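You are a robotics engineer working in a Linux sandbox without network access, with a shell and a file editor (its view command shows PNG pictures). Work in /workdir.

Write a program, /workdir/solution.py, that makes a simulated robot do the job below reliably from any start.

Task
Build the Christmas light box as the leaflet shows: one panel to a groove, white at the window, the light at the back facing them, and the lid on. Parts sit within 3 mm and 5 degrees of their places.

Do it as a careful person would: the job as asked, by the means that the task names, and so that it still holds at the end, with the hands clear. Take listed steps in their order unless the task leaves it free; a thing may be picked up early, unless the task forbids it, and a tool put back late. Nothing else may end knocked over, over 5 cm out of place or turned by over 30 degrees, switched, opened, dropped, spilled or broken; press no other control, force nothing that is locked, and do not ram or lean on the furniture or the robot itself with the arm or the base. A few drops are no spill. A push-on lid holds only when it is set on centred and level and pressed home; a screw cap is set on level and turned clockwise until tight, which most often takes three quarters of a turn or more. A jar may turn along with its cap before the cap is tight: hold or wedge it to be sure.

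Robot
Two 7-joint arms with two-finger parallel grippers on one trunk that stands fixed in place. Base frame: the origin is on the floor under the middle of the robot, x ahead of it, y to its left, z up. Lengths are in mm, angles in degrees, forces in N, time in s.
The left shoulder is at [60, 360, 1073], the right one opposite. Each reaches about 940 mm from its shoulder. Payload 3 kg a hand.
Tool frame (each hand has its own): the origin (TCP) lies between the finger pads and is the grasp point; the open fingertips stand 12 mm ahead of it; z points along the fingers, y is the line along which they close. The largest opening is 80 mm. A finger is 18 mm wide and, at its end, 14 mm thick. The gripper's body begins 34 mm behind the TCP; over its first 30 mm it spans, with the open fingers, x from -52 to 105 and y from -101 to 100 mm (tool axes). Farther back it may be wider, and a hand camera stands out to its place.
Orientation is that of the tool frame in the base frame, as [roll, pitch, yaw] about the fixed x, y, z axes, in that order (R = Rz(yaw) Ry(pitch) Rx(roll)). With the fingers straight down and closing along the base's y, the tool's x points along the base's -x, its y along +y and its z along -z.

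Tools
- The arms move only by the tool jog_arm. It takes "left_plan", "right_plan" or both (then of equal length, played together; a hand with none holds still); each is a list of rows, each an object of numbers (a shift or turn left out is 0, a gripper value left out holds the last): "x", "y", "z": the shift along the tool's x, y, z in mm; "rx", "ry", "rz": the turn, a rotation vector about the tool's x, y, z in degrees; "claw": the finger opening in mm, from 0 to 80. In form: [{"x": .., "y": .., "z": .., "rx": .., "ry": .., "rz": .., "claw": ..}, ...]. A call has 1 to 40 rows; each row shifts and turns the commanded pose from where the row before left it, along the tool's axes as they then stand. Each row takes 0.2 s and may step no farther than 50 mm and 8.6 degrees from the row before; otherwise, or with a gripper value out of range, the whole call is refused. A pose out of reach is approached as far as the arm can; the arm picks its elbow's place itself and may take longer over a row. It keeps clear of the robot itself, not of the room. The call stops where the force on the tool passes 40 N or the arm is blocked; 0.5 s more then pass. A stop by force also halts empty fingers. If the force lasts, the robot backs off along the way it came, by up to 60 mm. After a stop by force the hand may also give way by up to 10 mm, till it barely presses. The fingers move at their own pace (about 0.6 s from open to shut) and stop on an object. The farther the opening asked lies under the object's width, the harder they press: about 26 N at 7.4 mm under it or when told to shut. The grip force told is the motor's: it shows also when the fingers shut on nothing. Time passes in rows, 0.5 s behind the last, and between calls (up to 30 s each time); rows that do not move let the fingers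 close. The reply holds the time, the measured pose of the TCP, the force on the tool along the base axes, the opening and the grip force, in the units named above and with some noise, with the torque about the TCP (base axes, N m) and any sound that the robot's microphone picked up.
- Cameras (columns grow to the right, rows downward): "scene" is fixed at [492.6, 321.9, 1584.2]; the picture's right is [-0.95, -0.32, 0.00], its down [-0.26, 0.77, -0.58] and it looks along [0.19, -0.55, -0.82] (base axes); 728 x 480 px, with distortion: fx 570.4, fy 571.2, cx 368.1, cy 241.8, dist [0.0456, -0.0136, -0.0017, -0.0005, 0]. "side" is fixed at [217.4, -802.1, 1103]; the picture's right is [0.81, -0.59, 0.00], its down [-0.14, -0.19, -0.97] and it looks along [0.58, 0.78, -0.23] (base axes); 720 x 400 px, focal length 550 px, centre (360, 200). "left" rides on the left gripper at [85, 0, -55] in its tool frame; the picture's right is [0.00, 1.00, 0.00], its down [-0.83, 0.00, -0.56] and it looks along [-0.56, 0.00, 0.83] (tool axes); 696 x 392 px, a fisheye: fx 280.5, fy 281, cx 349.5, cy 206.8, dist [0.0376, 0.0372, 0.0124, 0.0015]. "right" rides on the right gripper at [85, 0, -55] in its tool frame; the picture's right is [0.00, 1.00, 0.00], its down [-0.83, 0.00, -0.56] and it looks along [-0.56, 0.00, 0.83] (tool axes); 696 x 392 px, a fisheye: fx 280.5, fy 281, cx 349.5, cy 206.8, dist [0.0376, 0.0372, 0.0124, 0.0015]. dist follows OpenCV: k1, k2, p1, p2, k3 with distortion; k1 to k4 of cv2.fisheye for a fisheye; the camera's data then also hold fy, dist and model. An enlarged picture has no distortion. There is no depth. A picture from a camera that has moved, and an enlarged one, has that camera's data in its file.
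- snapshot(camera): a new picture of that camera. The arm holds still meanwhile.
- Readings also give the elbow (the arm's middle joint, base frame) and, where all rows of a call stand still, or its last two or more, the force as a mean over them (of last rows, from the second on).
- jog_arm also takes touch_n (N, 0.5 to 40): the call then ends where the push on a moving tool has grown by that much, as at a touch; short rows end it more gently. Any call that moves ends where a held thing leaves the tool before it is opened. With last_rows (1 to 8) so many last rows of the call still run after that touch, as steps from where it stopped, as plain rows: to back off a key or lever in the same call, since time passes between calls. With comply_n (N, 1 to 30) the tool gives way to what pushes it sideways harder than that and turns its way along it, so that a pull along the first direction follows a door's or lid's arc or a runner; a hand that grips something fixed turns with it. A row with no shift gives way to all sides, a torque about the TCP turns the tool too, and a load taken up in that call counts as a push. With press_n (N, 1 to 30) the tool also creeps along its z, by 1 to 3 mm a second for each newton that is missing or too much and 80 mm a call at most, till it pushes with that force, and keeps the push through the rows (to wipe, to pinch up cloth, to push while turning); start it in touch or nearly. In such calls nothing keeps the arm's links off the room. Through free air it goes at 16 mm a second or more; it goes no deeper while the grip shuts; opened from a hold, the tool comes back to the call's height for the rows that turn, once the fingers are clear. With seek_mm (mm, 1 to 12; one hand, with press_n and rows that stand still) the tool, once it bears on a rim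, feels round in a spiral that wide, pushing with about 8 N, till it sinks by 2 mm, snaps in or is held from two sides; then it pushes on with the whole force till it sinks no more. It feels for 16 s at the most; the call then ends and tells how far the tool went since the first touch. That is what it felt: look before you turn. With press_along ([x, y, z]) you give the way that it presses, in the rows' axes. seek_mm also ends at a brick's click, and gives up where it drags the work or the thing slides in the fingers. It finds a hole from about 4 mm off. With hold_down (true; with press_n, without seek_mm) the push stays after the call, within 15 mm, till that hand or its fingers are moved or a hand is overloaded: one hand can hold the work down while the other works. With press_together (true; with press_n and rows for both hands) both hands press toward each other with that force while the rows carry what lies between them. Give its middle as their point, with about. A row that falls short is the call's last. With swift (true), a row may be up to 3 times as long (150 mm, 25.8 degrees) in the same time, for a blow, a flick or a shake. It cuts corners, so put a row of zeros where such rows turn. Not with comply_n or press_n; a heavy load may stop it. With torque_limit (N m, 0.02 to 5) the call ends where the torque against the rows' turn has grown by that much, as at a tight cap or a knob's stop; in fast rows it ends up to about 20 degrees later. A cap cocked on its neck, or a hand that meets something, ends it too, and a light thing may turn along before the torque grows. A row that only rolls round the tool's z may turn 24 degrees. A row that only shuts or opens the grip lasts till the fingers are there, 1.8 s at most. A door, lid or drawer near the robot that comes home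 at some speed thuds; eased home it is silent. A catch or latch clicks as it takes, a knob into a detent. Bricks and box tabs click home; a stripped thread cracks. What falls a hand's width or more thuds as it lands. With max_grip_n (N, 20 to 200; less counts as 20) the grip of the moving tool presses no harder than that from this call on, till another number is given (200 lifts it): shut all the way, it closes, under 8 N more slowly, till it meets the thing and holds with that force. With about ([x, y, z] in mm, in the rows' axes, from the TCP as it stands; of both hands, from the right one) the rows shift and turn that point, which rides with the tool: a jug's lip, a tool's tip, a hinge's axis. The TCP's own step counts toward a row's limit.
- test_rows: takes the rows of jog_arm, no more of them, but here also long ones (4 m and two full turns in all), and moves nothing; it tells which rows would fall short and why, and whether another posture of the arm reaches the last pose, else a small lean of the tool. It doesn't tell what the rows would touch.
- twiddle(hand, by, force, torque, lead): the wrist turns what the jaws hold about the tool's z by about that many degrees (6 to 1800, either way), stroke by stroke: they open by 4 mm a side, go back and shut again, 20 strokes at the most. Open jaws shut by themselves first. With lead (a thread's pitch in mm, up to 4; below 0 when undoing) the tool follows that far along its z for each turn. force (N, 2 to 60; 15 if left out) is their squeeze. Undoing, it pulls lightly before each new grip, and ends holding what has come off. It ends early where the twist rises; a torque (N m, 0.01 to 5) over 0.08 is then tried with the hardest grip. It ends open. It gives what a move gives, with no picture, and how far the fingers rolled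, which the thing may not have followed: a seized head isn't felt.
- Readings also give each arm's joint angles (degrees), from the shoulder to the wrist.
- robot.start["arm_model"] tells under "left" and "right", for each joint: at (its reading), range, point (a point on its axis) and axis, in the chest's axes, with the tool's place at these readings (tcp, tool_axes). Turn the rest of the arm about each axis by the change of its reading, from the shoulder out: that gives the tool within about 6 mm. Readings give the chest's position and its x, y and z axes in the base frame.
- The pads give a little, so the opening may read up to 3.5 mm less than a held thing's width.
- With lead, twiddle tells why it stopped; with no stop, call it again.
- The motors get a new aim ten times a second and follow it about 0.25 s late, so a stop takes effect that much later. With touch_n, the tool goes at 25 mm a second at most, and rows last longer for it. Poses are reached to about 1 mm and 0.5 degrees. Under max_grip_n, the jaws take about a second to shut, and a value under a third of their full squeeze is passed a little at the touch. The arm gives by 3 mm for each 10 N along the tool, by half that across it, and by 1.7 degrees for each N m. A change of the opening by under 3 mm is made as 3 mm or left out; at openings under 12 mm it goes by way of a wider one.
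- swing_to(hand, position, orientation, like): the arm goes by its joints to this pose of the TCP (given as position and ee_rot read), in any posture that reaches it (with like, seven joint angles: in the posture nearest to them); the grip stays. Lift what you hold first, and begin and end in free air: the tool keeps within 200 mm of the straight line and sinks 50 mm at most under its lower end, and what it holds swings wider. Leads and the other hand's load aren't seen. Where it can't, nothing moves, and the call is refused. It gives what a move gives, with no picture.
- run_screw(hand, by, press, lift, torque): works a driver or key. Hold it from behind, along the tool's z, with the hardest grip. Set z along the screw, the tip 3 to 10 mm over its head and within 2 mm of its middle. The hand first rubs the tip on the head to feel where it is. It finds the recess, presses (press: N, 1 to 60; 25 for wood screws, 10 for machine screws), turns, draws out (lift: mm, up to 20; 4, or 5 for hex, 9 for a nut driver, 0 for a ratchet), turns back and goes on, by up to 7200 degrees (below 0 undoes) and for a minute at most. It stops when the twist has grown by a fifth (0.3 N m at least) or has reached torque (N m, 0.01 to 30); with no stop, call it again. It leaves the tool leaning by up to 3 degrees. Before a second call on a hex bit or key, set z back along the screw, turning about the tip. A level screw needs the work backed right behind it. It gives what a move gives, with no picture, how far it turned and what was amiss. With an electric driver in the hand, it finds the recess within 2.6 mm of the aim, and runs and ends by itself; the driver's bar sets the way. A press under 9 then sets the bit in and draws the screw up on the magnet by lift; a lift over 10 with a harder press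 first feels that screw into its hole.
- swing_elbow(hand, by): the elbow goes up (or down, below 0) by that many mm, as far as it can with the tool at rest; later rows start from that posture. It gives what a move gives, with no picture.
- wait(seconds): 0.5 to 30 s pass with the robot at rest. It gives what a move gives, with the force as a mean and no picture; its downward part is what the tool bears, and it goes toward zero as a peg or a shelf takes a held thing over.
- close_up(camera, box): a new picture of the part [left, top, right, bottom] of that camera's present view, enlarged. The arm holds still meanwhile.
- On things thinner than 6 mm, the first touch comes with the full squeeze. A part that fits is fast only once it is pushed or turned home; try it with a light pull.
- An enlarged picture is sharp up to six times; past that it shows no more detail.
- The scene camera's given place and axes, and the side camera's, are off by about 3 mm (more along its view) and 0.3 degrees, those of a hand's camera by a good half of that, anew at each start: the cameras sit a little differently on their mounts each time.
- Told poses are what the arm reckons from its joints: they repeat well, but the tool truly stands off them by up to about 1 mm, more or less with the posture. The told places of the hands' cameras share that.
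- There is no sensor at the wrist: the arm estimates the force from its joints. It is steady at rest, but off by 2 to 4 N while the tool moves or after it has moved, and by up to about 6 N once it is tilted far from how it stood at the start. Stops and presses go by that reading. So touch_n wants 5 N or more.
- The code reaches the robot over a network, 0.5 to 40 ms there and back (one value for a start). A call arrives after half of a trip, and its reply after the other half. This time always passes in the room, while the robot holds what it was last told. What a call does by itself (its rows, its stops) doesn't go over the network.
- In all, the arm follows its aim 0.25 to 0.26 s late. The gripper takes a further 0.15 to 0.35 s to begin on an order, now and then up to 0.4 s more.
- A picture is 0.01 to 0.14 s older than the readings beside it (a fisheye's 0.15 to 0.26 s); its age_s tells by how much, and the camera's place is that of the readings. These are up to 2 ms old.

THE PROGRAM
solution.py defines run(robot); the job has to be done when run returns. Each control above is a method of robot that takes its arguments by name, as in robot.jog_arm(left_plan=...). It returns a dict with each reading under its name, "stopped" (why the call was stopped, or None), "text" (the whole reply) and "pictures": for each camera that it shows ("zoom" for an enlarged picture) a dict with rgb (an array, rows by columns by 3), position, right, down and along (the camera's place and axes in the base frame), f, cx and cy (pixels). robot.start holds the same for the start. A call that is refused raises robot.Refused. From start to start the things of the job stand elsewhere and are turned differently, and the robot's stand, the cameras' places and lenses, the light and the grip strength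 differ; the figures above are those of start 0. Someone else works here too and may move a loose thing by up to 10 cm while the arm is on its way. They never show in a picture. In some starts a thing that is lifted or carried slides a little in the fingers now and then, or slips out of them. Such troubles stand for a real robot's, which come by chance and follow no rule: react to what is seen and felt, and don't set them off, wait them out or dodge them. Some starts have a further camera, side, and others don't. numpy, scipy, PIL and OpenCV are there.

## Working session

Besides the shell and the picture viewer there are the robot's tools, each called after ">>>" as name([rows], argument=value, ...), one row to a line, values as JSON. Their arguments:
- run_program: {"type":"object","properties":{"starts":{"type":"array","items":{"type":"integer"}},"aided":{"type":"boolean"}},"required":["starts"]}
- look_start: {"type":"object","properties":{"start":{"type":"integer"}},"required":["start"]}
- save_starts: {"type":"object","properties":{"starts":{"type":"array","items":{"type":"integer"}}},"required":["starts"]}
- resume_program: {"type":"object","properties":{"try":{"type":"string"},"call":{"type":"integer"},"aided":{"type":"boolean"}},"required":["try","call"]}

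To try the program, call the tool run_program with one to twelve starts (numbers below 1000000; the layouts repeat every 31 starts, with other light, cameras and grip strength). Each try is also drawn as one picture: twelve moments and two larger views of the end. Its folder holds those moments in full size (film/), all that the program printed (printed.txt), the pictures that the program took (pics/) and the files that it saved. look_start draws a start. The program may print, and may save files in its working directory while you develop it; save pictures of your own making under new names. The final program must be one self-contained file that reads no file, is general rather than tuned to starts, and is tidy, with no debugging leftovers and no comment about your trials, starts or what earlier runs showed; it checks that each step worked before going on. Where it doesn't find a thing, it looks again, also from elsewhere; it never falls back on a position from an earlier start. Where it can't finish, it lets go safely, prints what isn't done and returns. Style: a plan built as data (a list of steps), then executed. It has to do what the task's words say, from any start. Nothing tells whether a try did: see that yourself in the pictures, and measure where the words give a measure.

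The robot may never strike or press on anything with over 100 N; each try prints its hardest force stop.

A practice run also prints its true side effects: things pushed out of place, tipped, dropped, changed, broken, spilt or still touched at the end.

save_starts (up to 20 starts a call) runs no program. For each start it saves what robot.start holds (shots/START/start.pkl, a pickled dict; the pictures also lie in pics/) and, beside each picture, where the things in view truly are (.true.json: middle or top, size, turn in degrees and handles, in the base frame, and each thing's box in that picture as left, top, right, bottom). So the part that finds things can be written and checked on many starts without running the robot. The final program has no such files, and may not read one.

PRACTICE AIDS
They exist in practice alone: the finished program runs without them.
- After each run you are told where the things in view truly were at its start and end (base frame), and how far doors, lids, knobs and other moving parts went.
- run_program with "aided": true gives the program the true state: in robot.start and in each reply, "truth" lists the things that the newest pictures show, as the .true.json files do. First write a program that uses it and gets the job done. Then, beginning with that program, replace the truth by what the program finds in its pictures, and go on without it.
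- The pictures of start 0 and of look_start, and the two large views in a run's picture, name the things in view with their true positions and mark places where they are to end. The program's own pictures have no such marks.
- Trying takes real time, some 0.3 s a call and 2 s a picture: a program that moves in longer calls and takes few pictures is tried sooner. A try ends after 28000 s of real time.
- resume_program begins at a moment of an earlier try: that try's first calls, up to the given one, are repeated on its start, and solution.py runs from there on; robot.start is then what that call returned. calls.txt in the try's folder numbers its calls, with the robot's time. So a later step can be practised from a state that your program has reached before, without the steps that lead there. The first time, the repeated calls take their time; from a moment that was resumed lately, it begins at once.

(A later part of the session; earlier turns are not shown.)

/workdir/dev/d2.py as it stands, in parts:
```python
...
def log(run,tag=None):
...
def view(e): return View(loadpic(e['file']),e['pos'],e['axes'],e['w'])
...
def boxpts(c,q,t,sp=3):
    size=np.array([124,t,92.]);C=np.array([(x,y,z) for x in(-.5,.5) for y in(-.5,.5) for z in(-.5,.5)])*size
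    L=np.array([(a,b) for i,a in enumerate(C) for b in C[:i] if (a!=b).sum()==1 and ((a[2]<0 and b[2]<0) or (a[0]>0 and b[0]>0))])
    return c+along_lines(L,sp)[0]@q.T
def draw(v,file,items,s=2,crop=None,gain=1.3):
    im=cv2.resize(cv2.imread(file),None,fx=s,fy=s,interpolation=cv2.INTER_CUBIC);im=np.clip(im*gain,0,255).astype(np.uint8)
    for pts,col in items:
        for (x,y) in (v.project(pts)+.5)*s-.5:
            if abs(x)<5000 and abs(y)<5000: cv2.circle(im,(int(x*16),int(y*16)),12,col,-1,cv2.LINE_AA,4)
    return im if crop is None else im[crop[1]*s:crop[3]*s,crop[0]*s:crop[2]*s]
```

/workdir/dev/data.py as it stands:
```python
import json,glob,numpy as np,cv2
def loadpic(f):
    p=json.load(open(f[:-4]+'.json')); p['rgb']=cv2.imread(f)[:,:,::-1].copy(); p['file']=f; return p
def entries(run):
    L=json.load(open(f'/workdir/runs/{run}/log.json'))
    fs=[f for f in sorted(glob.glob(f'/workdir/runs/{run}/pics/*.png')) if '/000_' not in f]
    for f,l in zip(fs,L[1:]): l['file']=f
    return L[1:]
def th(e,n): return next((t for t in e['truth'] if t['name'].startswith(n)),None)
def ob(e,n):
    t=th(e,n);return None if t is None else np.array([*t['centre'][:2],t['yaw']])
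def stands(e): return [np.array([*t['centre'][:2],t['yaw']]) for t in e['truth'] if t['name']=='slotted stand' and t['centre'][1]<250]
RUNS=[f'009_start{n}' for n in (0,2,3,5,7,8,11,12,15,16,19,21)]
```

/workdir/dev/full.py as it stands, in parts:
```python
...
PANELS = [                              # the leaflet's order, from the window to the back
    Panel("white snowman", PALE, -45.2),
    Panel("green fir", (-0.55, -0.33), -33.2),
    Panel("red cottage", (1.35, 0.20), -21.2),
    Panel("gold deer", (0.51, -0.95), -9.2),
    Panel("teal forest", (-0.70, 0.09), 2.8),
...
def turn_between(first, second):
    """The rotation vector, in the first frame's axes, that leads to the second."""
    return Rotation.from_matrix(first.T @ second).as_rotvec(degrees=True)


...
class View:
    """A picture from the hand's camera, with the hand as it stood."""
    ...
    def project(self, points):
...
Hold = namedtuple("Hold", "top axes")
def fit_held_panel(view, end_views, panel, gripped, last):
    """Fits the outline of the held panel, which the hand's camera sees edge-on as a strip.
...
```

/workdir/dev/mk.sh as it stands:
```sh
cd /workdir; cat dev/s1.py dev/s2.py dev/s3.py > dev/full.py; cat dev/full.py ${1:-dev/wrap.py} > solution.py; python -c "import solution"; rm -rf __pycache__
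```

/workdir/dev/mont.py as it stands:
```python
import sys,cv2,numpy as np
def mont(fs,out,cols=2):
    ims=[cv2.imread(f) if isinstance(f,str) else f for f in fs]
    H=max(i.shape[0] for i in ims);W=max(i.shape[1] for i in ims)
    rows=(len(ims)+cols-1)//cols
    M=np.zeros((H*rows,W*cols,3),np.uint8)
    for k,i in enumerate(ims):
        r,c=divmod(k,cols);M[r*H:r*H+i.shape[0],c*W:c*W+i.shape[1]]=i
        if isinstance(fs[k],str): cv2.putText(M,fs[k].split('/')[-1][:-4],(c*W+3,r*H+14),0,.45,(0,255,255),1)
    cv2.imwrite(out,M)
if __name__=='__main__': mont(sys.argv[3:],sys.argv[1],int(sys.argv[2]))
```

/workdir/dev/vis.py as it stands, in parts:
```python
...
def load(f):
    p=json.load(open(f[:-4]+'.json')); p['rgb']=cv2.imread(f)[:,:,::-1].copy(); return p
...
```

View /workdir/runs/028_start322/film.png

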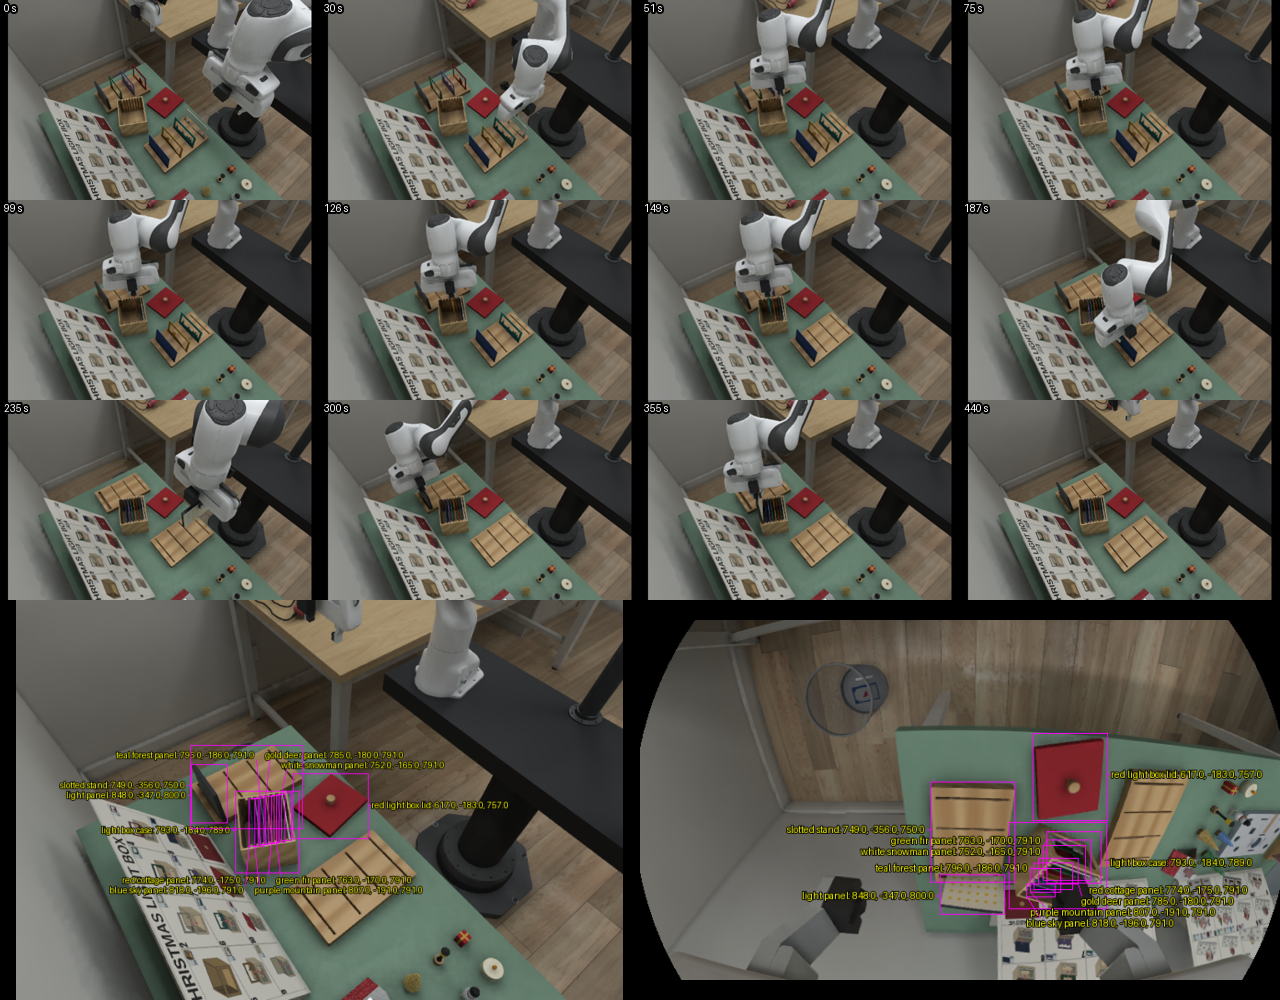

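```bash
cd /workdir; ls runs/028_start322; ls runs/028_start322/pics | tail -100 | tr '\n' ' '; sed -n 185,260p runs/028_start322/calls.txt | cut -c1-200; cat dev/d2.py
```

```text
calls.txt
film
film.png
pics
printed.txt
solution.py
282_right.json 282_right.png 284_right.json 284_right.png 286_right.json 286_right.png 288_right.json 288_right.png 290_right.json 290_right.png 308_right.json 308_right.png 310_right.json 310_right.png 312_right.json 312_right.png 314_right.json 314_right.png 316_right.json 316_right.png 319_right.json 319_right.png 321_right.json 321_right.png 327_zoom.json 327_zoom.png 328_zoom.json 328_zoom.png 329_zoom.json 329_zoom.png 331_zoom.json 331_zoom.png 332_zoom.json 332_zoom.png 333_zoom.json 333_zoom.png 335_zoom.json 335_zoom.png 336_zoom.json 336_zoom.png 337_zoom.json 337_zoom.png 339_zoom.json 339_zoom.png 340_zoom.json 340_zoom.png 341_zoom.json 341_zoom.png 346_right.json 346_right.png 348_right.json 348_right.png 350_right.json 350_right.png 352_right.json 352_right.png 354_right.json 354_right.png 356_right.json 356_right.png 359_zoom.json 359_zoom.png 360_zoom.json 360_zoom.png 361_zoom.json 361_zoom.png 363_zoom.json 363_zoom.png 364_zoom.json 364_zoom.png 365_zoom.json 365_zoom.png 367_zoom.json 367_zoom.png 368_zoom.json 368_zoom.png 369_zoom.json 369_zoom.png 373_right.json 373_right.png 375_right.json 375_right.png 377_right.json 377_right.png 379_right.json 379_right.png 381_right.json 381_right.png 384_right.json 384_right.png 386_zoom.json 386_zoom.png 387_zoom.json 387_zoom.png 388_zoom.json 388_zoom.png 401_right.json 401_right.png 406_right.json 406_right.png 185 200.9 s close_up
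186 202.0 s jog_arm
187 202.1 s close_up
188 203.7 s jog_arm
189 203.7 s close_up
190 206.0 s jog_arm
191 207.1 s jog_arm
192 208.7 s jog_arm
193 208.7 s snapshot
194 211.3 s jog_arm
195 211.3 s snapshot
196 212.9 s jog_arm
197 214.7 s jog_arm
198 216.3 s jog_arm
199 218.0 s jog_arm
200 220.4 s jog_arm
201 220.4 s close_up
202 220.5 s close_up
203 220.6 s close_up
204 222.3 s jog_arm
205 222.3 s close_up
206 222.4 s close_up
207 222.5 s close_up
208 223.5 s jog_arm
209 224.7 s jog_arm
210 228.2 s jog_arm
211 228.2 s snapshot
212 230.6 s jog_arm
213 230.6 s snapshot
214 233.0 s jog_arm
215 233.0 s snapshot
216 234.8 s jog_arm
217 234.8 s snapshot
218 237.2 s jog_arm
219 237.2 s snapshot
220 239.6 s jog_arm
221 239.6 s snapshot
222 247.8 s jog_arm
223 247.8 s close_up
224 247.9 s close_up
225 248.0 s close_up
226 249.2 s jog_arm
227 250.2 s jog_arm
228 253.7 s jog_arm
229 253.7 s snapshot
230 256.1 s jog_arm
231 256.1 s snapshot
232 258.5 s jog_arm
233 258.5 s snapshot
234 260.3 s jog_arm
235 260.3 s snapshot
236 262.6 s jog_arm
237 262.7 s snapshot
238 265.0 s jog_arm
239 265.1 s snapshot
240 273.4 s jog_arm
241 273.4 s close_up
242 273.5 s close_up
243 273.5 s close_up
244 274.6 s jog_arm
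245 275.5 s jog_arm
246 279.0 s jog_arm
247 279.1 s snapshot
248 281.4 s jog_arm
249 281.5 s snapshot
250 283.8 s jog_arm
251 283.8 s snapshot
252 285.6 s jog_arm
253 285.6 s snapshot
254 288.0 s jog_arm
255 288.0 s snapshot
256 290.4 s jog_arm
257 290.4 s snapshot
258 299.6 s jog_arm
259 300.6 s jog_arm
260 302.1 s jog_arm
import sys,json,glob,time;sys.path.insert(0,'/workdir/dev')
from full import *
from data import loadpic
from mont import mont
np.set_printoptions(precision=1,suppress=True,linewidth=220)
def log(run,tag=None):
    L=json.load(open(f'/workdir/runs/{run}/log.json'))
    fs=[f for f in sorted(glob.glob(f'/workdir/runs/{run}/pics/*.png'),key=lambda f:int(f.split('/')[-1].split('_')[0])) if '/000_' not in f]
    calls=[e['call'] for e in L if e['tag']=='look']
    if len(fs)!=len(calls): print('picture count',run,len(fs),len(calls))
    F=dict(zip(calls,fs))
    for e in L:
        e['file']=F.get(e['call']);e['run']=run
        for k in('pos','axes','centre','paxes','got','gaxes','pose','table'):
            if k in e: e[k]=np.array(e[k])
    return [e for e in L if tag in(None,e['tag'])]
def view(e): return View(loadpic(e['file']),e['pos'],e['axes'],e['w'])
def th(e,n): return next((t for t in e['truth'] if t['name'].startswith(n)),None)
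def boxpts(c,q,t,sp=3):
    size=np.array([124,t,92.]);C=np.array([(x,y,z) for x in(-.5,.5) for y in(-.5,.5) for z in(-.5,.5)])*size
    L=np.array([(a,b) for i,a in enumerate(C) for b in C[:i] if (a!=b).sum()==1 and ((a[2]<0 and b[2]<0) or (a[0]>0 and b[0]>0))])
    return c+along_lines(L,sp)[0]@q.T
def draw(v,file,items,s=2,crop=None,gain=1.3):
    im=cv2.resize(cv2.imread(file),None,fx=s,fy=s,interpolation=cv2.INTER_CUBIC);im=np.clip(im*gain,0,255).astype(np.uint8)
    for pts,col in items:
        for (x,y) in (v.project(pts)+.5)*s-.5:
            if abs(x)<5000 and abs(y)<5000: cv2.circle(im,(int(x*16),int(y*16)),12,col,-1,cv2.LINE_AA,4)
    return im if crop is None else im[crop[1]*s:crop[3]*s,crop[0]*s:crop[2]*s]
```

```bash
cd /workdir; cat dev/mont.py; cat dev/data.py | head -40; ls runs/028_start322/pics/*.png | sed 's/.*\///' | sort -n | tr '\n' ' ' | cut -c1-3000
```

```text
import sys,cv2,numpy as np
def mont(fs,out,cols=2):
    ims=[cv2.imread(f) if isinstance(f,str) else f for f in fs]
    H=max(i.shape[0] for i in ims);W=max(i.shape[1] for i in ims)
    rows=(len(ims)+cols-1)//cols
    M=np.zeros((H*rows,W*cols,3),np.uint8)
    for k,i in enumerate(ims):
        r,c=divmod(k,cols);M[r*H:r*H+i.shape[0],c*W:c*W+i.shape[1]]=i
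        if isinstance(fs[k],str): cv2.putText(M,fs[k].split('/')[-1][:-4],(c*W+3,r*H+14),0,.45,(0,255,255),1)
    cv2.imwrite(out,M)
if __name__=='__main__': mont(sys.argv[3:],sys.argv[1],int(sys.argv[2]))
import json,glob,numpy as np,cv2
def loadpic(f):
    p=json.load(open(f[:-4]+'.json')); p['rgb']=cv2.imread(f)[:,:,::-1].copy(); p['file']=f; return p
def entries(run):
    L=json.load(open(f'/workdir/runs/{run}/log.json'))
    fs=[f for f in sorted(glob.glob(f'/workdir/runs/{run}/pics/*.png')) if '/000_' not in f]
    for f,l in zip(fs,L[1:]): l['file']=f
    return L[1:]
def th(e,n): return next((t for t in e['truth'] if t['name'].startswith(n)),None)
def ob(e,n):
    t=th(e,n);return None if t is None else np.array([*t['centre'][:2],t['yaw']])
def stands(e): return [np.array([*t['centre'][:2],t['yaw']]) for t in e['truth'] if t['name']=='slotted stand' and t['centre'][1]<250]
RUNS=[f'009_start{n}' for n in (0,2,3,5,7,8,11,12,15,16,19,21)]
000_left.png 000_right.png 000_scene.png 000_side.png 005_right.png 007_right.png 009_right.png 012_right.png 014_right.png 016_right.png 019_right.png 022_right.png 030_right.png 032_right.png 040_zoom.png 041_zoom.png 042_zoom.png 044_zoom.png 045_zoom.png 046_zoom.png 048_zoom.png 051_zoom.png 053_zoom.png 058_right.png 060_right.png 068_zoom.png 069_zoom.png 070_zoom.png 072_zoom.png 073_zoom.png 074_zoom.png 076_zoom.png 079_zoom.png 081_zoom.png 086_right.png 088_right.png 096_zoom.png 097_zoom.png 098_zoom.png 100_zoom.png 101_zoom.png 102_zoom.png 104_zoom.png 107_zoom.png 109_zoom.png 114_right.png 116_right.png 123_zoom.png 124_zoom.png 125_zoom.png 128_zoom.png 129_zoom.png 130_zoom.png 132_zoom.png 134_zoom.png 136_zoom.png 141_right.png 143_right.png 151_zoom.png 152_zoom.png 153_zoom.png 155_zoom.png 156_zoom.png 157_zoom.png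 159_zoom.png 161_zoom.png 163_zoom.png 168_right.png 170_right.png 177_zoom.png 178_zoom.png 179_zoom.png 181_zoom.png 182_zoom.png 183_zoom.png 186_zoom.png 188_zoom.png 190_zoom.png 194_right.png 197_right.png 203_zoom.png 204_zoom.png 205_zoom.png 208_zoom.png 209_zoom.png 210_zoom.png 212_zoom.png 214_zoom.png 216_zoom.png 220_right.png 223_right.png 229_zoom.png 230_zoom.png 231_zoom.png 233_zoom.png 234_zoom.png 236_zoom.png 240_right.png 242_right.png 244_right.png 247_right.png 249_right.png 251_right.png 254_zoom.png 255_zoom.png 256_zoom.png 260_right.png 262_right.png 264_right.png 266_right.png 269_right.png 271_right.png 273_zoom.png 274_zoom.png 275_zoom.png 280_right.png 282_right.png 284_right.png 286_right.png 288_right.png 290_right.png 308_right.png 310_right.png 312_right.png 314_right.png 316_right.png 319_right.png 321_right.png 327_zoom.png 328_zoom.png 329_zoom.png 331_zoom.png 332_zoom.png 333_zoom.png 335_zoom.png 336_zoom.png 337_zoom.png 339_zoom.png 340_zoom.png 341_zoom.png 346_right.png 348_right.png 350_right.png 352_right.png 354_right.png 356_right.png 359_zoom.png 360_zoom.png 361_zoom.png 363_zoom.png 364_zoom.png 365_zoom.png 367_zoom.png 368_zoom.png 369_zoom.png 373_right.png 375_right.png 377_right.png 379_right.png 381_right.png 384_right.png 386_zoom.png 387_zoom.png 388_zoom.png 401_right.png 406_right.png 
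```

```bash
cd /workdir; P=runs/028_start322/pics; python - <<'E'
import sys;sys.path.insert(0,'dev')
from mont import mont
import cv2,numpy as np
P='runs/028_start322/pics/'
ims=[]
for n in (229,233,254,327,339,386):
    im=cv2.imread(P+f'{n}_zoom.png');print(im.shape)
    im=np.clip(im*1.5,0,255).astype(np.uint8)
    im=cv2.resize(im,None,fx=.7,fy=.7,interpolation=cv2.INTER_AREA)
    cv2.putText(im,str(n),(3,14),0,.5,(0,255,255),1);ims.append(im)
mont(ims,'w/a.png',3)
E
```

```text
(696, 696, 3)
(696, 696, 3)
(696, 696, 3)
(696, 696, 3)
(696, 696, 3)
(696, 696, 3)
```

View /workdir/w/a.png

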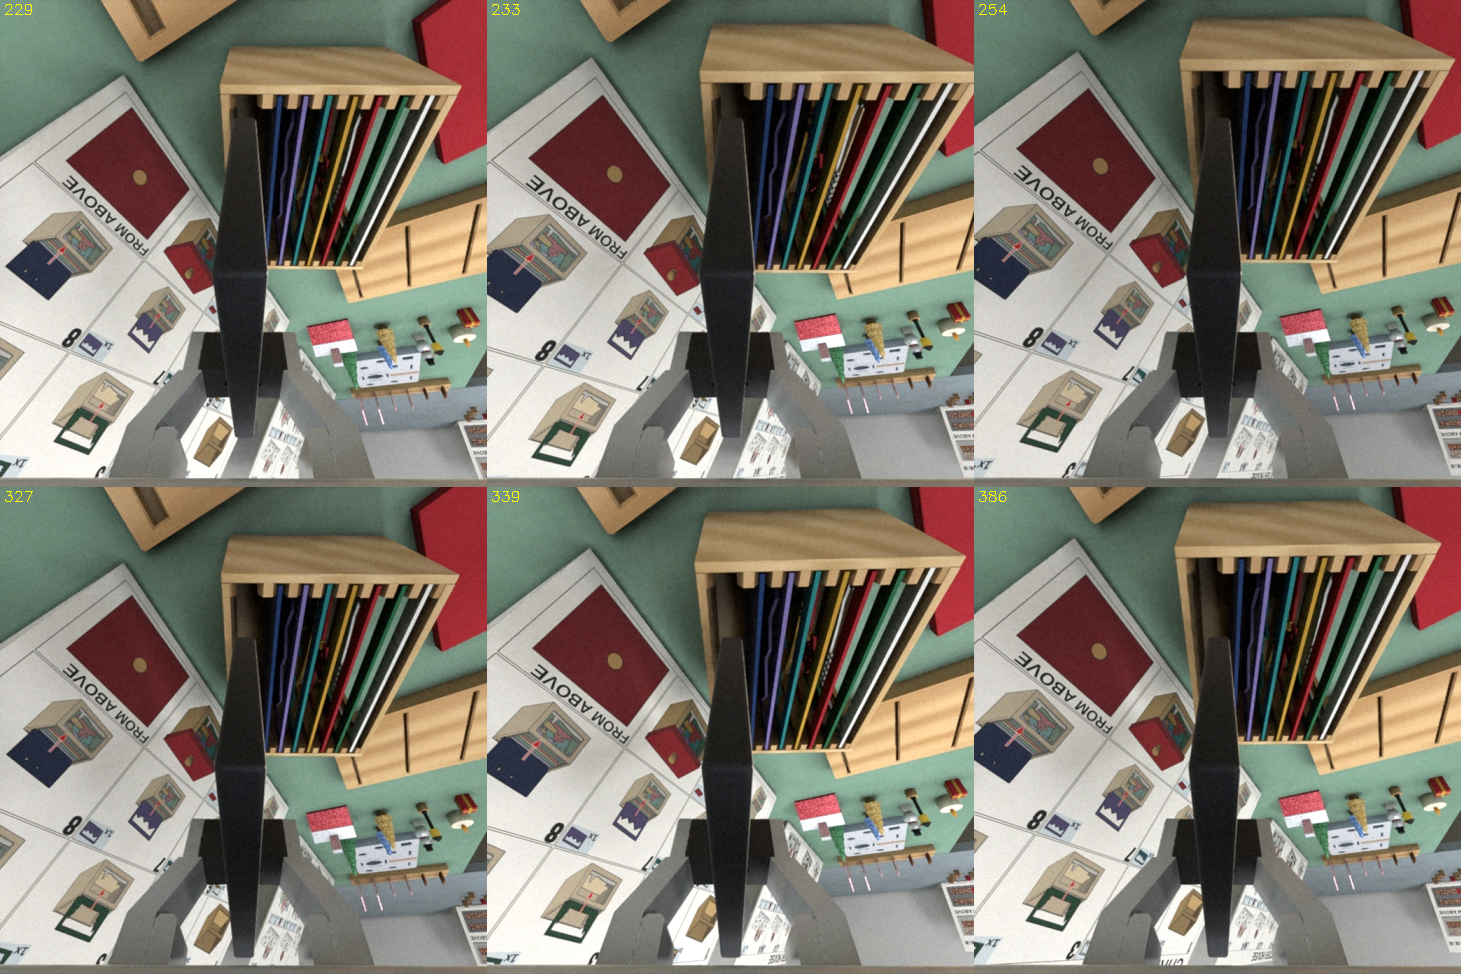

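```bash
cd /workdir; cp dev/full.py dev/full_v2.py; sh dev/mk.sh; cat dev/wrap.py
```

```text
# ======== development logging only
import json as _json, time as _time
_out = None; _LOG = []; _T = {}; _S = dict(n=0, pic=0, t=0)
def _note(*a):
    with np.printoptions(precision=1, suppress=True, linewidth=250):
        _out.write("%3d %5.0f " % (_S['n'], _S['t']) + " ".join(("%.2f" % x if isinstance(x, float) else str(x)) for x in a) + "\n"); _out.flush()
class _Robot:
    def __init__(s, r): s._r = r; s.start = r.start; s.Refused = r.Refused; s._see(r.start)
    def _see(s, r):
        for t in r.get('truth') or []:
            n = t['name']
            if n == 'slotted stand':
                if t['centre'][1] > 250: continue
                n = 'left stand' if t['centre'][1] > -170 else 'right stand'
            _T[n] = t
        _S['t'] = r.get('time', _S['t'])
    def __getattr__(s, name):
        def call(**k):
            _S['n'] += 1; r = getattr(s._r, name)(**k); s._see(r)
            if r.get('pictures'): _S['pic'] = _S['n']
            if r.get('stopped'): _note('STOP', r['stopped'][:110], r.get('right_position'), r.get('right_contact_force'), r.get('right_width'))
            extra = [l[:150] for l in r['text'].split('\n') if name == 'jog_arm' and not l.startswith(('left', 'right', 'time', 'chest', 'stopped'))]
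            if extra: _note('TEXT', extra)
            return r
        return call
def _true(name):
    name = {'case': 'light box case', 'lid': 'red light', 'light': 'light panel'}.get(name, name)
    return next((t for k, t in _T.items() if k.startswith(name)), None)
def _log(tag, job_arm, **k):
    _LOG.append(dict(tag=tag, call=_S['pic'], truth=list(_T.values()), pos=job_arm.position, axes=job_arm.axes, w=job_arm.opening, **k))
def _err(pose, t, per=360):
    return '' if t is None else np.array([pose[0] - t['centre'][0], pose[1] - t['centre'][1], wrap(pose[2] - t['yaw'], per)])
_run, _track, _fhp, _fhl, _gf, _co, _ps, _look = run, track, fit_held_panel, fit_lid, groove_filling, carry_out, Job.slide, Arm.look
def _look2(self, box=None):
    _S['arm'] = self; v = _look(self, box); _log('look', self); return v
Arm.look = _look2
def track(views, shape, pose, *a):
    s = _track(views, shape, pose, *a)
    name = 'lid' if shape.colour == RED else 'case' if shape.size == CASE.size else 'left stand' if pose[1] > -170 else 'right stand'
    _note('  track', name, s.pose, 'moved', s.pose - pose, 'err', _err(s.pose, _true(name), 180), 'dz %.1f' % (s.z - shape.top), s.share)
    _log('track', _S['arm'], name=name, pose=pose, got=s.pose, z=s.z, share=s.share); _S['last'] = s; return s
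def fit_held_panel(view, ends, panel, gripped, last):
    h, share = _fhp(view, ends, panel, gripped, last); t = _true(panel.name); A = _S['arm']; q = A.axes @ h.axes; c = A.position + A.axes @ h.top + 46 * q[:, 2]
    _note('  held', panel.name[:5], 'slid', (h.top - gripped.top) @ gripped.axes, turn_between(gripped.axes, h.axes), share,
          '' if t is None else 'err %s tilt %.1f/%s' % (np.round((c - t['centre']) @ q, 1), np.degrees(np.arccos(-q[2, 2])), t['tilt']))
    _log('held', A, name=panel.name, gripped=gripped, last=last, got=c, gaxes=q, share=share); return h, share
_fes = far_end_shift
def far_end_shift(view, panel, hold):
    d = _fes(view, panel, hold); t = _true(panel.name); _note('  far', float(d), '' if t is None else 'tilt %s' % t['tilt']); _log('far', _S['arm'], name=panel.name, hold=hold, d=float(d)); return d
def fit_lid(view, pose, z, table):
    s = _fhl(view, pose, z, table); A = _S['arm']
    _note('  heldlid', 'moved', s.pose - pose, 'dz %.1f' % (s.z - z), s.slant, s.share, 'err', _err(s.pose, _true('lid'), 180), 'z %.1f' % s.z, '' if _true('lid') is None else (_true('lid')['centre'][2], _true('lid')['tilt']))
    _log('heldlid', A, pose=pose, z=z, table=table); return s
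def groove_filling(view, case, panel, table):
    f = _gf(view, case, panel, table); t = _true(panel.name); c = _true('case')
    _note('  filling', f, '' if t is None else 'true %s tilt %s' % (np.round((np.array(t['centre']) - [*c['centre'][:2], 791]) @ turn([0, 0, c['yaw']]) - [0, panel.groove, 0], 1), t['tilt'])); return f
def _slide(self, thing, grip, goal):
    _note('  plan', thing.name, goal - thing.pose, tuple(map(float, grip)), 'front', self.front); _ps(self, thing, grip, goal)
Job.slide = _slide
_lp, _pr = locate_panel, plan_retrieval
def locate_panel(views, panel, table, near, upright):
    top, q, c = _lp(views, panel, table, near, upright); t = _true(panel.name); m = top + 46 * q[:, 2]
    _note('  LOCATE', panel.name[:5], top, turn_between(down(yaw_of(q)), q), float(c), '' if t is None else 'err %s true %s tilt %s' % (np.round((m - t['centre']) @ q, 1), t['centre'], t['tilt']))
    _log('locate', _S['arm'], name=panel.name, table=table, near=near, upright=upright, top=top, q=q, c=float(c), lid=_S['job'].lid.pose); return top, q, c
def plan_retrieval(*a):
    p = _pr(*a); _note('  retrieval', None if p is None else (round(-(p[0].top @ p[0].axes)[0]), round(turn_between(np.eye(3), p[0].axes)[1]), p[1])); return p
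_ji = Job.__init__
def _ji2(self, robot): _S['job'] = self; _ji(self, robot)
Job.__init__ = _ji2
def carry_out(job, step):
    _note(step.name); return _co(job, step)
_init = Setback.__init__
Setback.__init__ = lambda self, *a: (_note('SETBACK', *a), _init(self, *a))[1]
def run(robot):
    global _out
    _out = open('notes.txt', 'w')
    try: _run(_Robot(robot)); _note('END')
    finally: _json.dump(_LOG, open('log.json', 'w'), default=lambda a: a.tolist())
```

>>> run_program(starts=[322], aided=true)

```text
start 322: the program ran to its end; ended at 336 s after 284 calls; force stops 0; side effects: none; picture: runs/029_start322/film.png
truly, at the start (base frame, mm): light box case middle [799.0, -182.0, 789.0], turned -115.0 degrees; white snowman panel middle [606.0, 12.0, 793.0], turned -89.0 degrees; green fir panel middle [783.0, -358.0, 793.0], turned -91.0 degrees; red cottage panel middle [651.0, -356.0, 793.0], turned -91.0 degrees; gold deer panel middle [738.0, 15.0, 793.0], turned -89.0 degrees; teal forest panel middle [673.0, 14.0, 793.0], turned -89.0 degrees; purple mountain panel middle [717.0, -357.0, 793.0], turned -91.0 degrees; blue sky panel middle [804.0, 17.0, 793.0], turned -89.0 degrees; light panel middle [852.0, -360.0, 793.0], turned -91.0 degrees; red light box lid middle [617.0, -183.0, 757.0], turned 11.0 degrees; model lamp post middle [675.0, 230.0, 775.0], turned -90.0 degrees; tiny present middle [610.0, 230.0, 754.0], turned -90.0 degrees; slotted stand middle [708.0, 15.0, 750.0], turned -89.0 degrees; slotted stand middle [753.0, -358.0, 750.0], turned -91.0 degrees; gold tree middle [745.0, 230.0, 777.0], turned -90.0 degrees; snowman figure middle [680.0, 305.0, 770.0], turned -90.0 degrees
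truly, at the end (base frame, mm): light box case middle [795.0, -187.0, 789.0], turned -114.0 degrees; white snowman panel middle [754.0, -168.0, 791.0], turned -114.0 degrees; green fir panel middle [765.0, -173.0, 791.0], turned -114.0 degrees; red cottage panel middle [776.0, -178.0, 791.0], turned -114.0 degrees; gold deer panel middle [787.0, -183.0, 791.0], turned -114.0 degrees; teal forest panel middle [798.0, -187.0, 791.0], turned -114.0 degrees; purple mountain panel middle [809.0, -192.0, 791.0], turned -114.0 degrees; blue sky panel middle [820.0, -197.0, 791.0], turned -113.0 degrees; light panel middle [835.0, -204.0, 791.0], turned -114.0 degrees; red light box lid middle [795.0, -186.0, 844.0], turned 67.0 degrees; slotted stand middle [753.0, -358.0, 750.0], turned -91.0 degrees; low wall middle [707.0, 675.0, 774.0], turned -90.0 degrees
Setback while trying to put the blue sky panel in: stopped in row 5 (right hand): the held thing left the tool; the commanded pose is now the measured one.
The light box is built.
```

```bash
cd /workdir; grep -n "held \|far\|SETBACK\|LOCATE" runs/029_start322/notes.txt | grep -v far | cut -c1-170; cat > dev/t33.py <<'E'
import sys;sys.path.insert(0,'/workdir/dev')
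from d2 import *
import collections
S=collections.defaultdict(list)
for d in sorted(glob.glob('/workdir/runs/0[2-9]*')):
    try: L=json.load(open(d+'/log.json'))
    except: continue
    for e in L:
        if e['tag']=='held': S[e['name']].append((e['share'],d.split('/')[-1],e['call']))
for k,v in S.items():
    v.sort();print(k,len(v),np.percentile([x[0] for x in v],[1,5,50]).round(2)*100,[(round(a,2),b,c) for a,b,c in v[:5]])
E
python dev/t33.py
```

```text
13: 35    53   held white slid [ 0.  -1.  -0.7] [-0.4  0.3 -0. ] 0.95589584 err [ 0.9 -0.1 -0.2] tilt 3.7/4
15: 39    55   held white slid [-0.  -1.3 -0.5] [-0.4  0.2 -0.1] 0.931238 err [ 1.1 -0.9  0. ] tilt 4.3/4
24: 59    77   held green slid [ 0.3 -0.8 -1.7] [-0.3 -0.3 -0.1] 0.88628644 err [ 1.1 -0.5 -1.9] tilt 4.3/4
26: 63    79   held green slid [-0.2 -0.9 -2. ] [-0.2 -0.1  0. ] 0.8910123 err [ 0.8 -0.5 -1.9] tilt 4.1/4
35: 83   101   held red c slid [-0.  -1.2 -1.8] [-0.3 -0.4 -0.1] 0.9456362 err [ 1.5 -0.2 -1. ] tilt 4.3/4
37: 87   103   held red c slid [ 0.8 -1.1 -1.1] [-0.5 -1.2 -0.1] 0.897111 err [ 1.  -0.8 -1.3] tilt 4.9/4
39: 91   105   held red c slid [-0.1 -1.1 -1.6] [-0.3 -0.2 -0.1] 0.9682978 err [ 1.  -0.4 -1.6] tilt 3.3/3
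48:111   128   held gold  slid [-0.2 -1.2 -1.4] [-0.4 -0.6 -0. ] 0.9772783 err [ 1.8 -0.3 -1.1] tilt 4.6/4
50:115   130   held gold  slid [ 0.2 -1.4 -1.2] [-0.4 -0.7 -0.1] 0.9730071 err [ 1.6 -0.1 -1.4] tilt 4.1/3
59:135   153   held teal  slid [-0.8 -1.1 -1.7] [-0.4 -0.4 -0. ] 0.96442115 err [ 0.6 -0.5 -1.3] tilt 4.3/4
61:139   155   held teal  slid [-0.7 -1.1 -1.8] [-0.3 -0.2 -0.1] 0.9591897 err [ 1.3 -0.7 -1.7] tilt 3.7/4
70:159   178   held purpl slid [ 0.3 -1.3 -1.5] [-0.3 -0.7 -0. ] 0.9640638 err [ 1.9 -0.5 -1.3] tilt 4.6/4
72:163   179   held purpl slid [ 0.2 -1.2 -1.4] [-0.4 -0.7 -0. ] 0.9700885 err [ 1.4 -0.2 -0.9] tilt 4.0/3
81:179   199 STOP stopped in row 5 (right hand): the held thing left the tool; the commanded pose is now the measured one [770.9, 13.4, 938.3] [-1.3, 0.5, 0.0] 0.00
82:179   199 SETBACK stopped in row 5 (right hand): the held thing left the tool; the commanded pose is now the measured one
83:204   235   LOCATE blue  [770.5  14.9 834.6] [ 4.6  3.1 -0.1] 0.43 err [ 2.3 -2.8  4.6] true [771.0, 15.0, 793.0] tilt 0
87:216   254   held blue  slid [ 0.3 -1.3 -1.7] [-0.3 -0.3  0. ] 0.92706496 err [ 1.1 -0.7 -1.6] tilt 4.4/4
89:220   256   held blue  slid [ 0.4 -0.8 -1.8] [-0.4 -0.2  0. ] 0.9352779 err [ 1.8 -0.1 -1.2] tilt 3.9/4
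98:240   277   held light slid [ 0.6 -1.6 -1.7] [-0.6 -0.4  0.2] 0.86179364 err [ 1.3 -0.1 -1.2] tilt 4.5/4
100:244   279   held light slid [ 1.6 -1.  -2.9] [-0.5 -0.8  0.3] 0.82067376 err [ 1.7  0.  -2.5] tilt 4.3/4
white snowman 75 [82. 87. 96.] [(0.81, '027_start25', 55), (0.82, '027_start25', 51), (0.85, '020_start171', 53), (0.86, '027_start55', 55), (0.87, '020_start161', 53)]
green fir 75 [76. 84. 92.] [(0.71, '027_start59', 81), (0.77, '024_start189', 54), (0.83, '027_start55', 75), (0.84, '027_start53', 81), (0.84, '020_start161', 81)]
red cottage 75 [88. 90. 99.] [(0.86, '027_start55', 103), (0.89, '027_start233', 140), (0.89, '027_start25', 103), (0.89, '027_start25', 99), (0.9, '029_start322', 87)]
gold deer 75 [83. 89. 99.] [(0.82, '027_start55', 123), (0.84, '027_start25', 123), (0.87, '027_start55', 127), (0.89, '020_start171', 125), (0.89, '020_start161', 129)]
teal forest 75 [88. 90. 97.] [(0.86, '027_start25', 147), (0.88, '020_start171', 149), (0.89, '020_start161', 149), (0.89, '027_start25', 151), (0.9, '020_start161', 153)]
purple mountain 74 [86. 89. 97.] [(0.82, '027_start55', 171), (0.88, '027_start25', 171), (0.89, '020_start161', 173), (0.89, '027_start25', 175), (0.89, '027_start55', 175)]
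blue sky 76 [82. 86. 95.] [(0.8, '020_start161', 197), (0.83, '020_start171', 197), (0.84, '027_start25', 195), (0.84, '027_start25', 199), (0.87, '027_start53', 201)]
light 72 [74. 77. 89.] [(0.72, '020_start173', 207), (0.75, '020_start173', 211), (0.76, '027_start53', 221), (0.77, '024_start186', 209), (0.77, '024_start186', 205)]
```

```bash
cd /workdir; cat > dev/t34.py <<'E'
import sys;sys.path.insert(0,'/workdir/dev')
from d2 import *
import full
L=log('029_start322')
looks=[e for e in L if e['tag']=='look']
h=[e for e in L if e['tag']=='held' and e['name']=='light'][0]
tri=[e for e in looks if h['call']-2<=e['call']<=h['call']]
mounts=[]
for e in tri:
    p=loadpic(e['file']);F=np.array([p[k] for k in('right','down','along')],float).T
    mounts.append(((np.array(p['position'])-e['pos'])@e['axes'],e['axes'].T@F))
def V(n,k,run='028_start322'):
    f=f'/workdir/runs/{run}/pics/{n:03d}_zoom.png';p=loadpic(f);F=np.array([p[k] for k in('right','down','along')],float).T
    u,_,vt=np.linalg.svd(F@mounts[k][1].T);A=u@vt;return View(p,np.array(p['position'])-A@mounts[k][0],A,8.5),f
G=Hold(*map(np.array,h['gripped']))
if __name__=='__main__':
  ims=[]
  for seq in ([(229,230,231),(233,234,236),(254,255,256),(273,274,275)],[(327,328,329),(331,332,333),(335,336,337),(339,340,341),(359,360,361),(363,364,365),(367,368,369),(386,387,388)]):
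    last=G
    for ns in seq:
        vs=[V(n,k) for k,n in enumerate(ns)]
        hold,share=fit_held_panel(vs[0][0],[v[0] for v in vs[1:]],PANELS[-1],G,last)
        print(ns,(hold.top-G.top)@G.axes,turn_between(G.axes,hold.axes),round(float(share),2))
        if share>=.55: last=hold
        v=vs[0][0];q=v.axes@hold.axes;c=v.position+v.axes@hold.top+46*q[:,2]
        if ns[0] in(229,233,254,327,339,386): ims.append(draw(v,vs[0][1],[(boxpts(c,q,10,5),(0,0,255))],1,(250,120,450,696),2.2))
  mont([cv2.resize(i,None,fx=1.4,fy=1.4) for i in ims],'/workdir/w/a.png',6)
E
python dev/t34.py
```

```text
(229, 230, 231) [ 4.1 -1.3 -6.1] [-0.1  2.8  0.2] 0.63
(233, 234, 236) [ 5.8 -2.  -7.3] [-0.1  3.4 -0.1] 0.52
(254, 255, 256) [ 2.8 -2.2 -5.9] [-0.1  2.7  0.1] 0.44
(273, 274, 275) [ 0.9 -2.3 -6. ] [-0.5 -0.3  0.3] 0.47
(327, 328, 329) [-1.  -1.2 -2.2] [ 0.2 -1.4 -0.5] 0.61
(331, 332, 333) [-0.5 -0.9  0.1] [ 0.5  1.6 -0.8] 0.58
(335, 336, 337) [ 0.6 -0.9  0.7] [ 0.7  3.6 -1. ] 0.56
(339, 340, 341) [ 1.7 -0.8  1.4] [ 0.6  6.5 -1.2] 0.52
(359, 360, 361) [ 0.5 -1.3 -2.3] [ 0.5  0.2 -0.6] 0.6
(363, 364, 365) [ 0.4 -1.  -0.5] [ 0.6  3.  -0.9] 0.58
(367, 368, 369) [ 0.2 -1.3 -2.1] [ 0.4  0.7 -0.7] 0.6
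(386, 387, 388) [ 0.  -1.3 -2.5] [ 0.4  0.1 -0.6] 0.62
```

View /workdir/w/a.png

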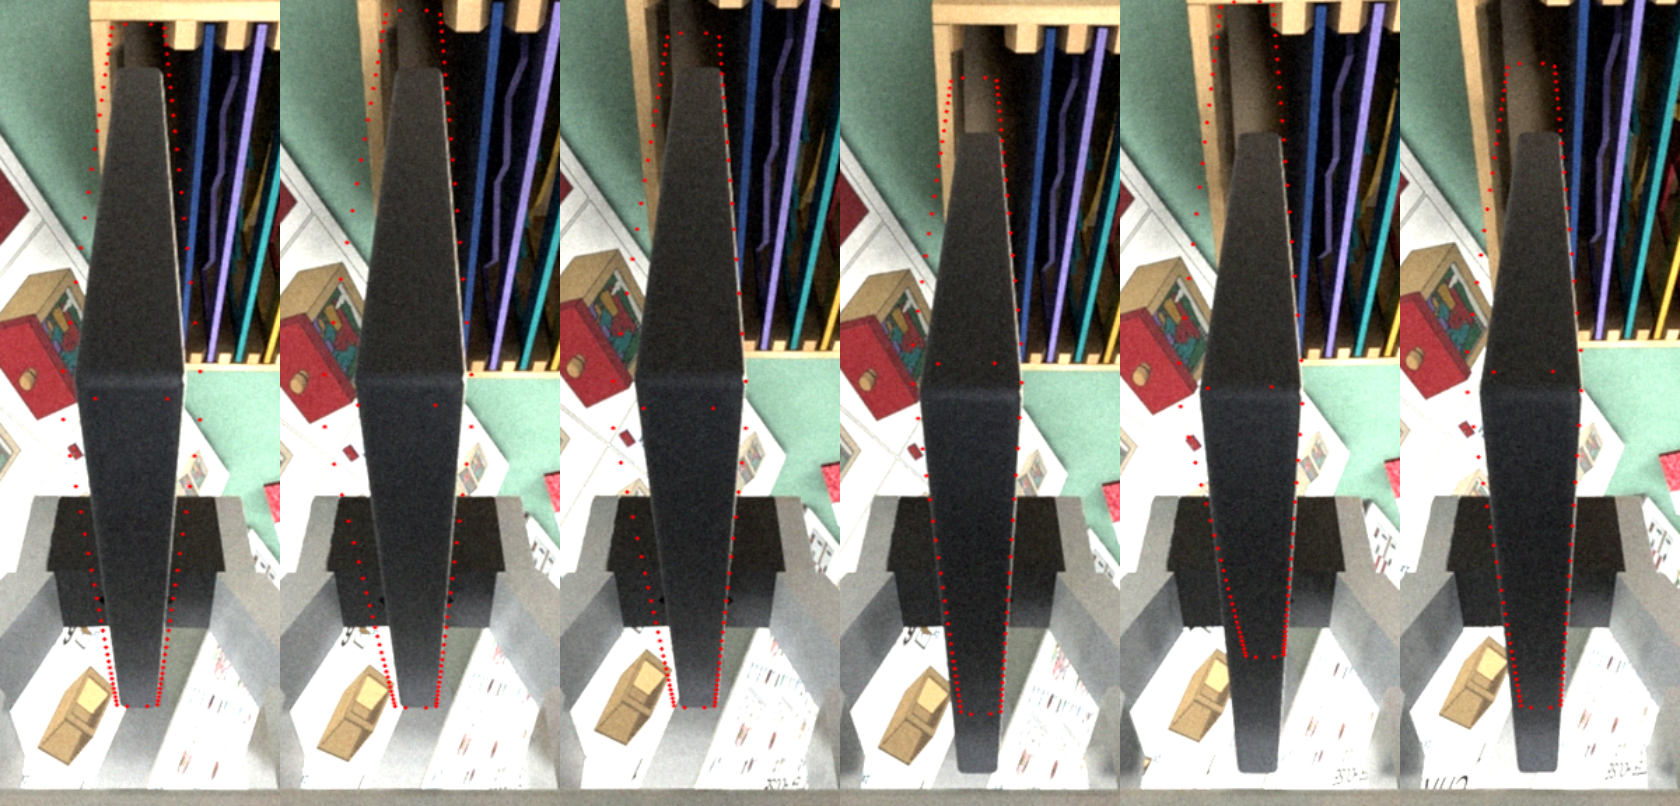

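```bash
cd /workdir; cat > dev/t35.py <<'E'
import sys;sys.path.insert(0,'/workdir/dev')
from t34 import *
import full
_a=full.adjust;_se=full.strip_end
def adj(m,w,v,g,d):
    r=_a(m,w,v,g,d);print('   ',np.round(v,2).tolist(),'->',np.round(r,2).tolist(),w[-2:]);return r
def se(view,end,inner,across):
    r=_se(view,end,inner,across);print('      tip',view.project(end),r[0],r[2]);return r
full.adjust=adj;full.strip_end=se
for ns in [(229,230,231),(254,255,256)]:
    vs=[V(n,k) for k,n in enumerate(ns)]
    t=time.time();hold,share=fit_held_panel(vs[0][0],[v[0] for v in vs[1:]],PANELS[-1],G,G);print(share,time.time()-t)
mont([np.clip(cv2.imread(V(n,0)[1])*2.2,0,255).astype(np.uint8) for n in (230,231)],'/workdir/w/a.png',2)
E
python dev/t35.py
```

```text
      tip [335.1 407.8] [335.8 431.4] True
      tip [340.1 318.8] [342.9 246.3] True
    [0.0, -1.6, 0.0, -0.5, 0.0, 0.0, 0.0, 0.0] -> [-0.65, -1.59, -1.08, -0.54, -0.07, 0.1, -0.01, -0.05] [0. 0.]
      tip [334.3 419.3] [334.6 431. ] True
      tip [341.6 328.6] [344.7 246.3] True
    [-0.65, -1.59, -1.08, -0.54, -0.07, 0.1, -0.01, -0.05] -> [4.85, -1.49, -5.65, -0.39, 2.23, 0.27, -0.18, -0.44] [400. 400.]
      tip [333.4 428.4] [333.4 430.3] True
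      tip [341.7 250.4] [341.8 247.1] True
    [4.85, -1.49, -5.65, -0.39, 2.23, 0.27, -0.18, -0.44] -> [4.63, -1.47, -5.66, -0.29, 2.35, 0.27, -0.18, -0.43] [400. 400.]
      tip [333.4 427.6] [333.5 430.2] True
      tip [340.4 251. ] [340.5 248.4] True
    [4.63, -1.47, -5.66, -0.29, 2.35, 0.27, -0.18, -0.43] -> [4.4, -1.43, -5.73, -0.18, 2.46, 0.24, -0.18, -0.41] [400. 400.]
      tip [334.  427.6] [334.1 430.2] True
      tip [339.  252.2] [339.1 246.8] True
    [4.4, -1.43, -5.73, -0.18, 2.46, 0.24, -0.18, -0.41] -> [4.14, -1.34, -6.06, -0.07, 2.83, 0.2, -0.17, -0.39] [400. 400.]
0.6257007 0.23821020126342773
      tip [335.2 408.4] [335.9 430.6] True
      tip [339.8 319.9] [339.4 329.2] True
    [0.0, -1.6, 0.0, -0.5, 0.0, 0.0, 0.0, 0.0] -> [-0.34, -1.57, -0.84, -0.48, 0.1, 0.06, -0.0, -0.04] [0. 0.]
      tip [335.  415.5] [335.3 430.7] True
      tip [340.3 324. ] [340.1 329.1] True
    [-0.34, -1.57, -0.84, -0.48, 0.1, 0.06, -0.0, -0.04] -> [0.03, -1.58, -2.02, -0.51, -0.37, 0.12, -0.02, -0.09] [400. 400.]
      tip [334.2 430.2] [334.3 430.7] True
      tip [341.2 329.4] [341.2 328.9] True
    [0.03, -1.58, -2.02, -0.51, -0.37, 0.12, -0.02, -0.09] -> [-0.08, -1.58, -2.11, -0.55, -0.26, 0.14, -0.03, -0.11] [400. 400.]
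      tip [334.1 430.1] [334.1 430.6] True
      tip [341.9 329.3] [341.9 329.5] True
    [-0.08, -1.58, -2.11, -0.55, -0.26, 0.14, -0.03, -0.11] -> [-0.15, -1.59, -2.1, -0.58, -0.26, 0.14, -0.03, -0.12] [400. 400.]
      tip [334.1 430.1] [334.1 430.6] True
      tip [342.2 329.9] [342.2 329.4] True
    [-0.15, -1.59, -2.1, -0.58, -0.26, 0.14, -0.03, -0.12] -> [-0.2, -1.59, -2.14, -0.6, -0.21, 0.14, -0.03, -0.13] [400. 400.]
0.8007347 0.2526257038116455
```

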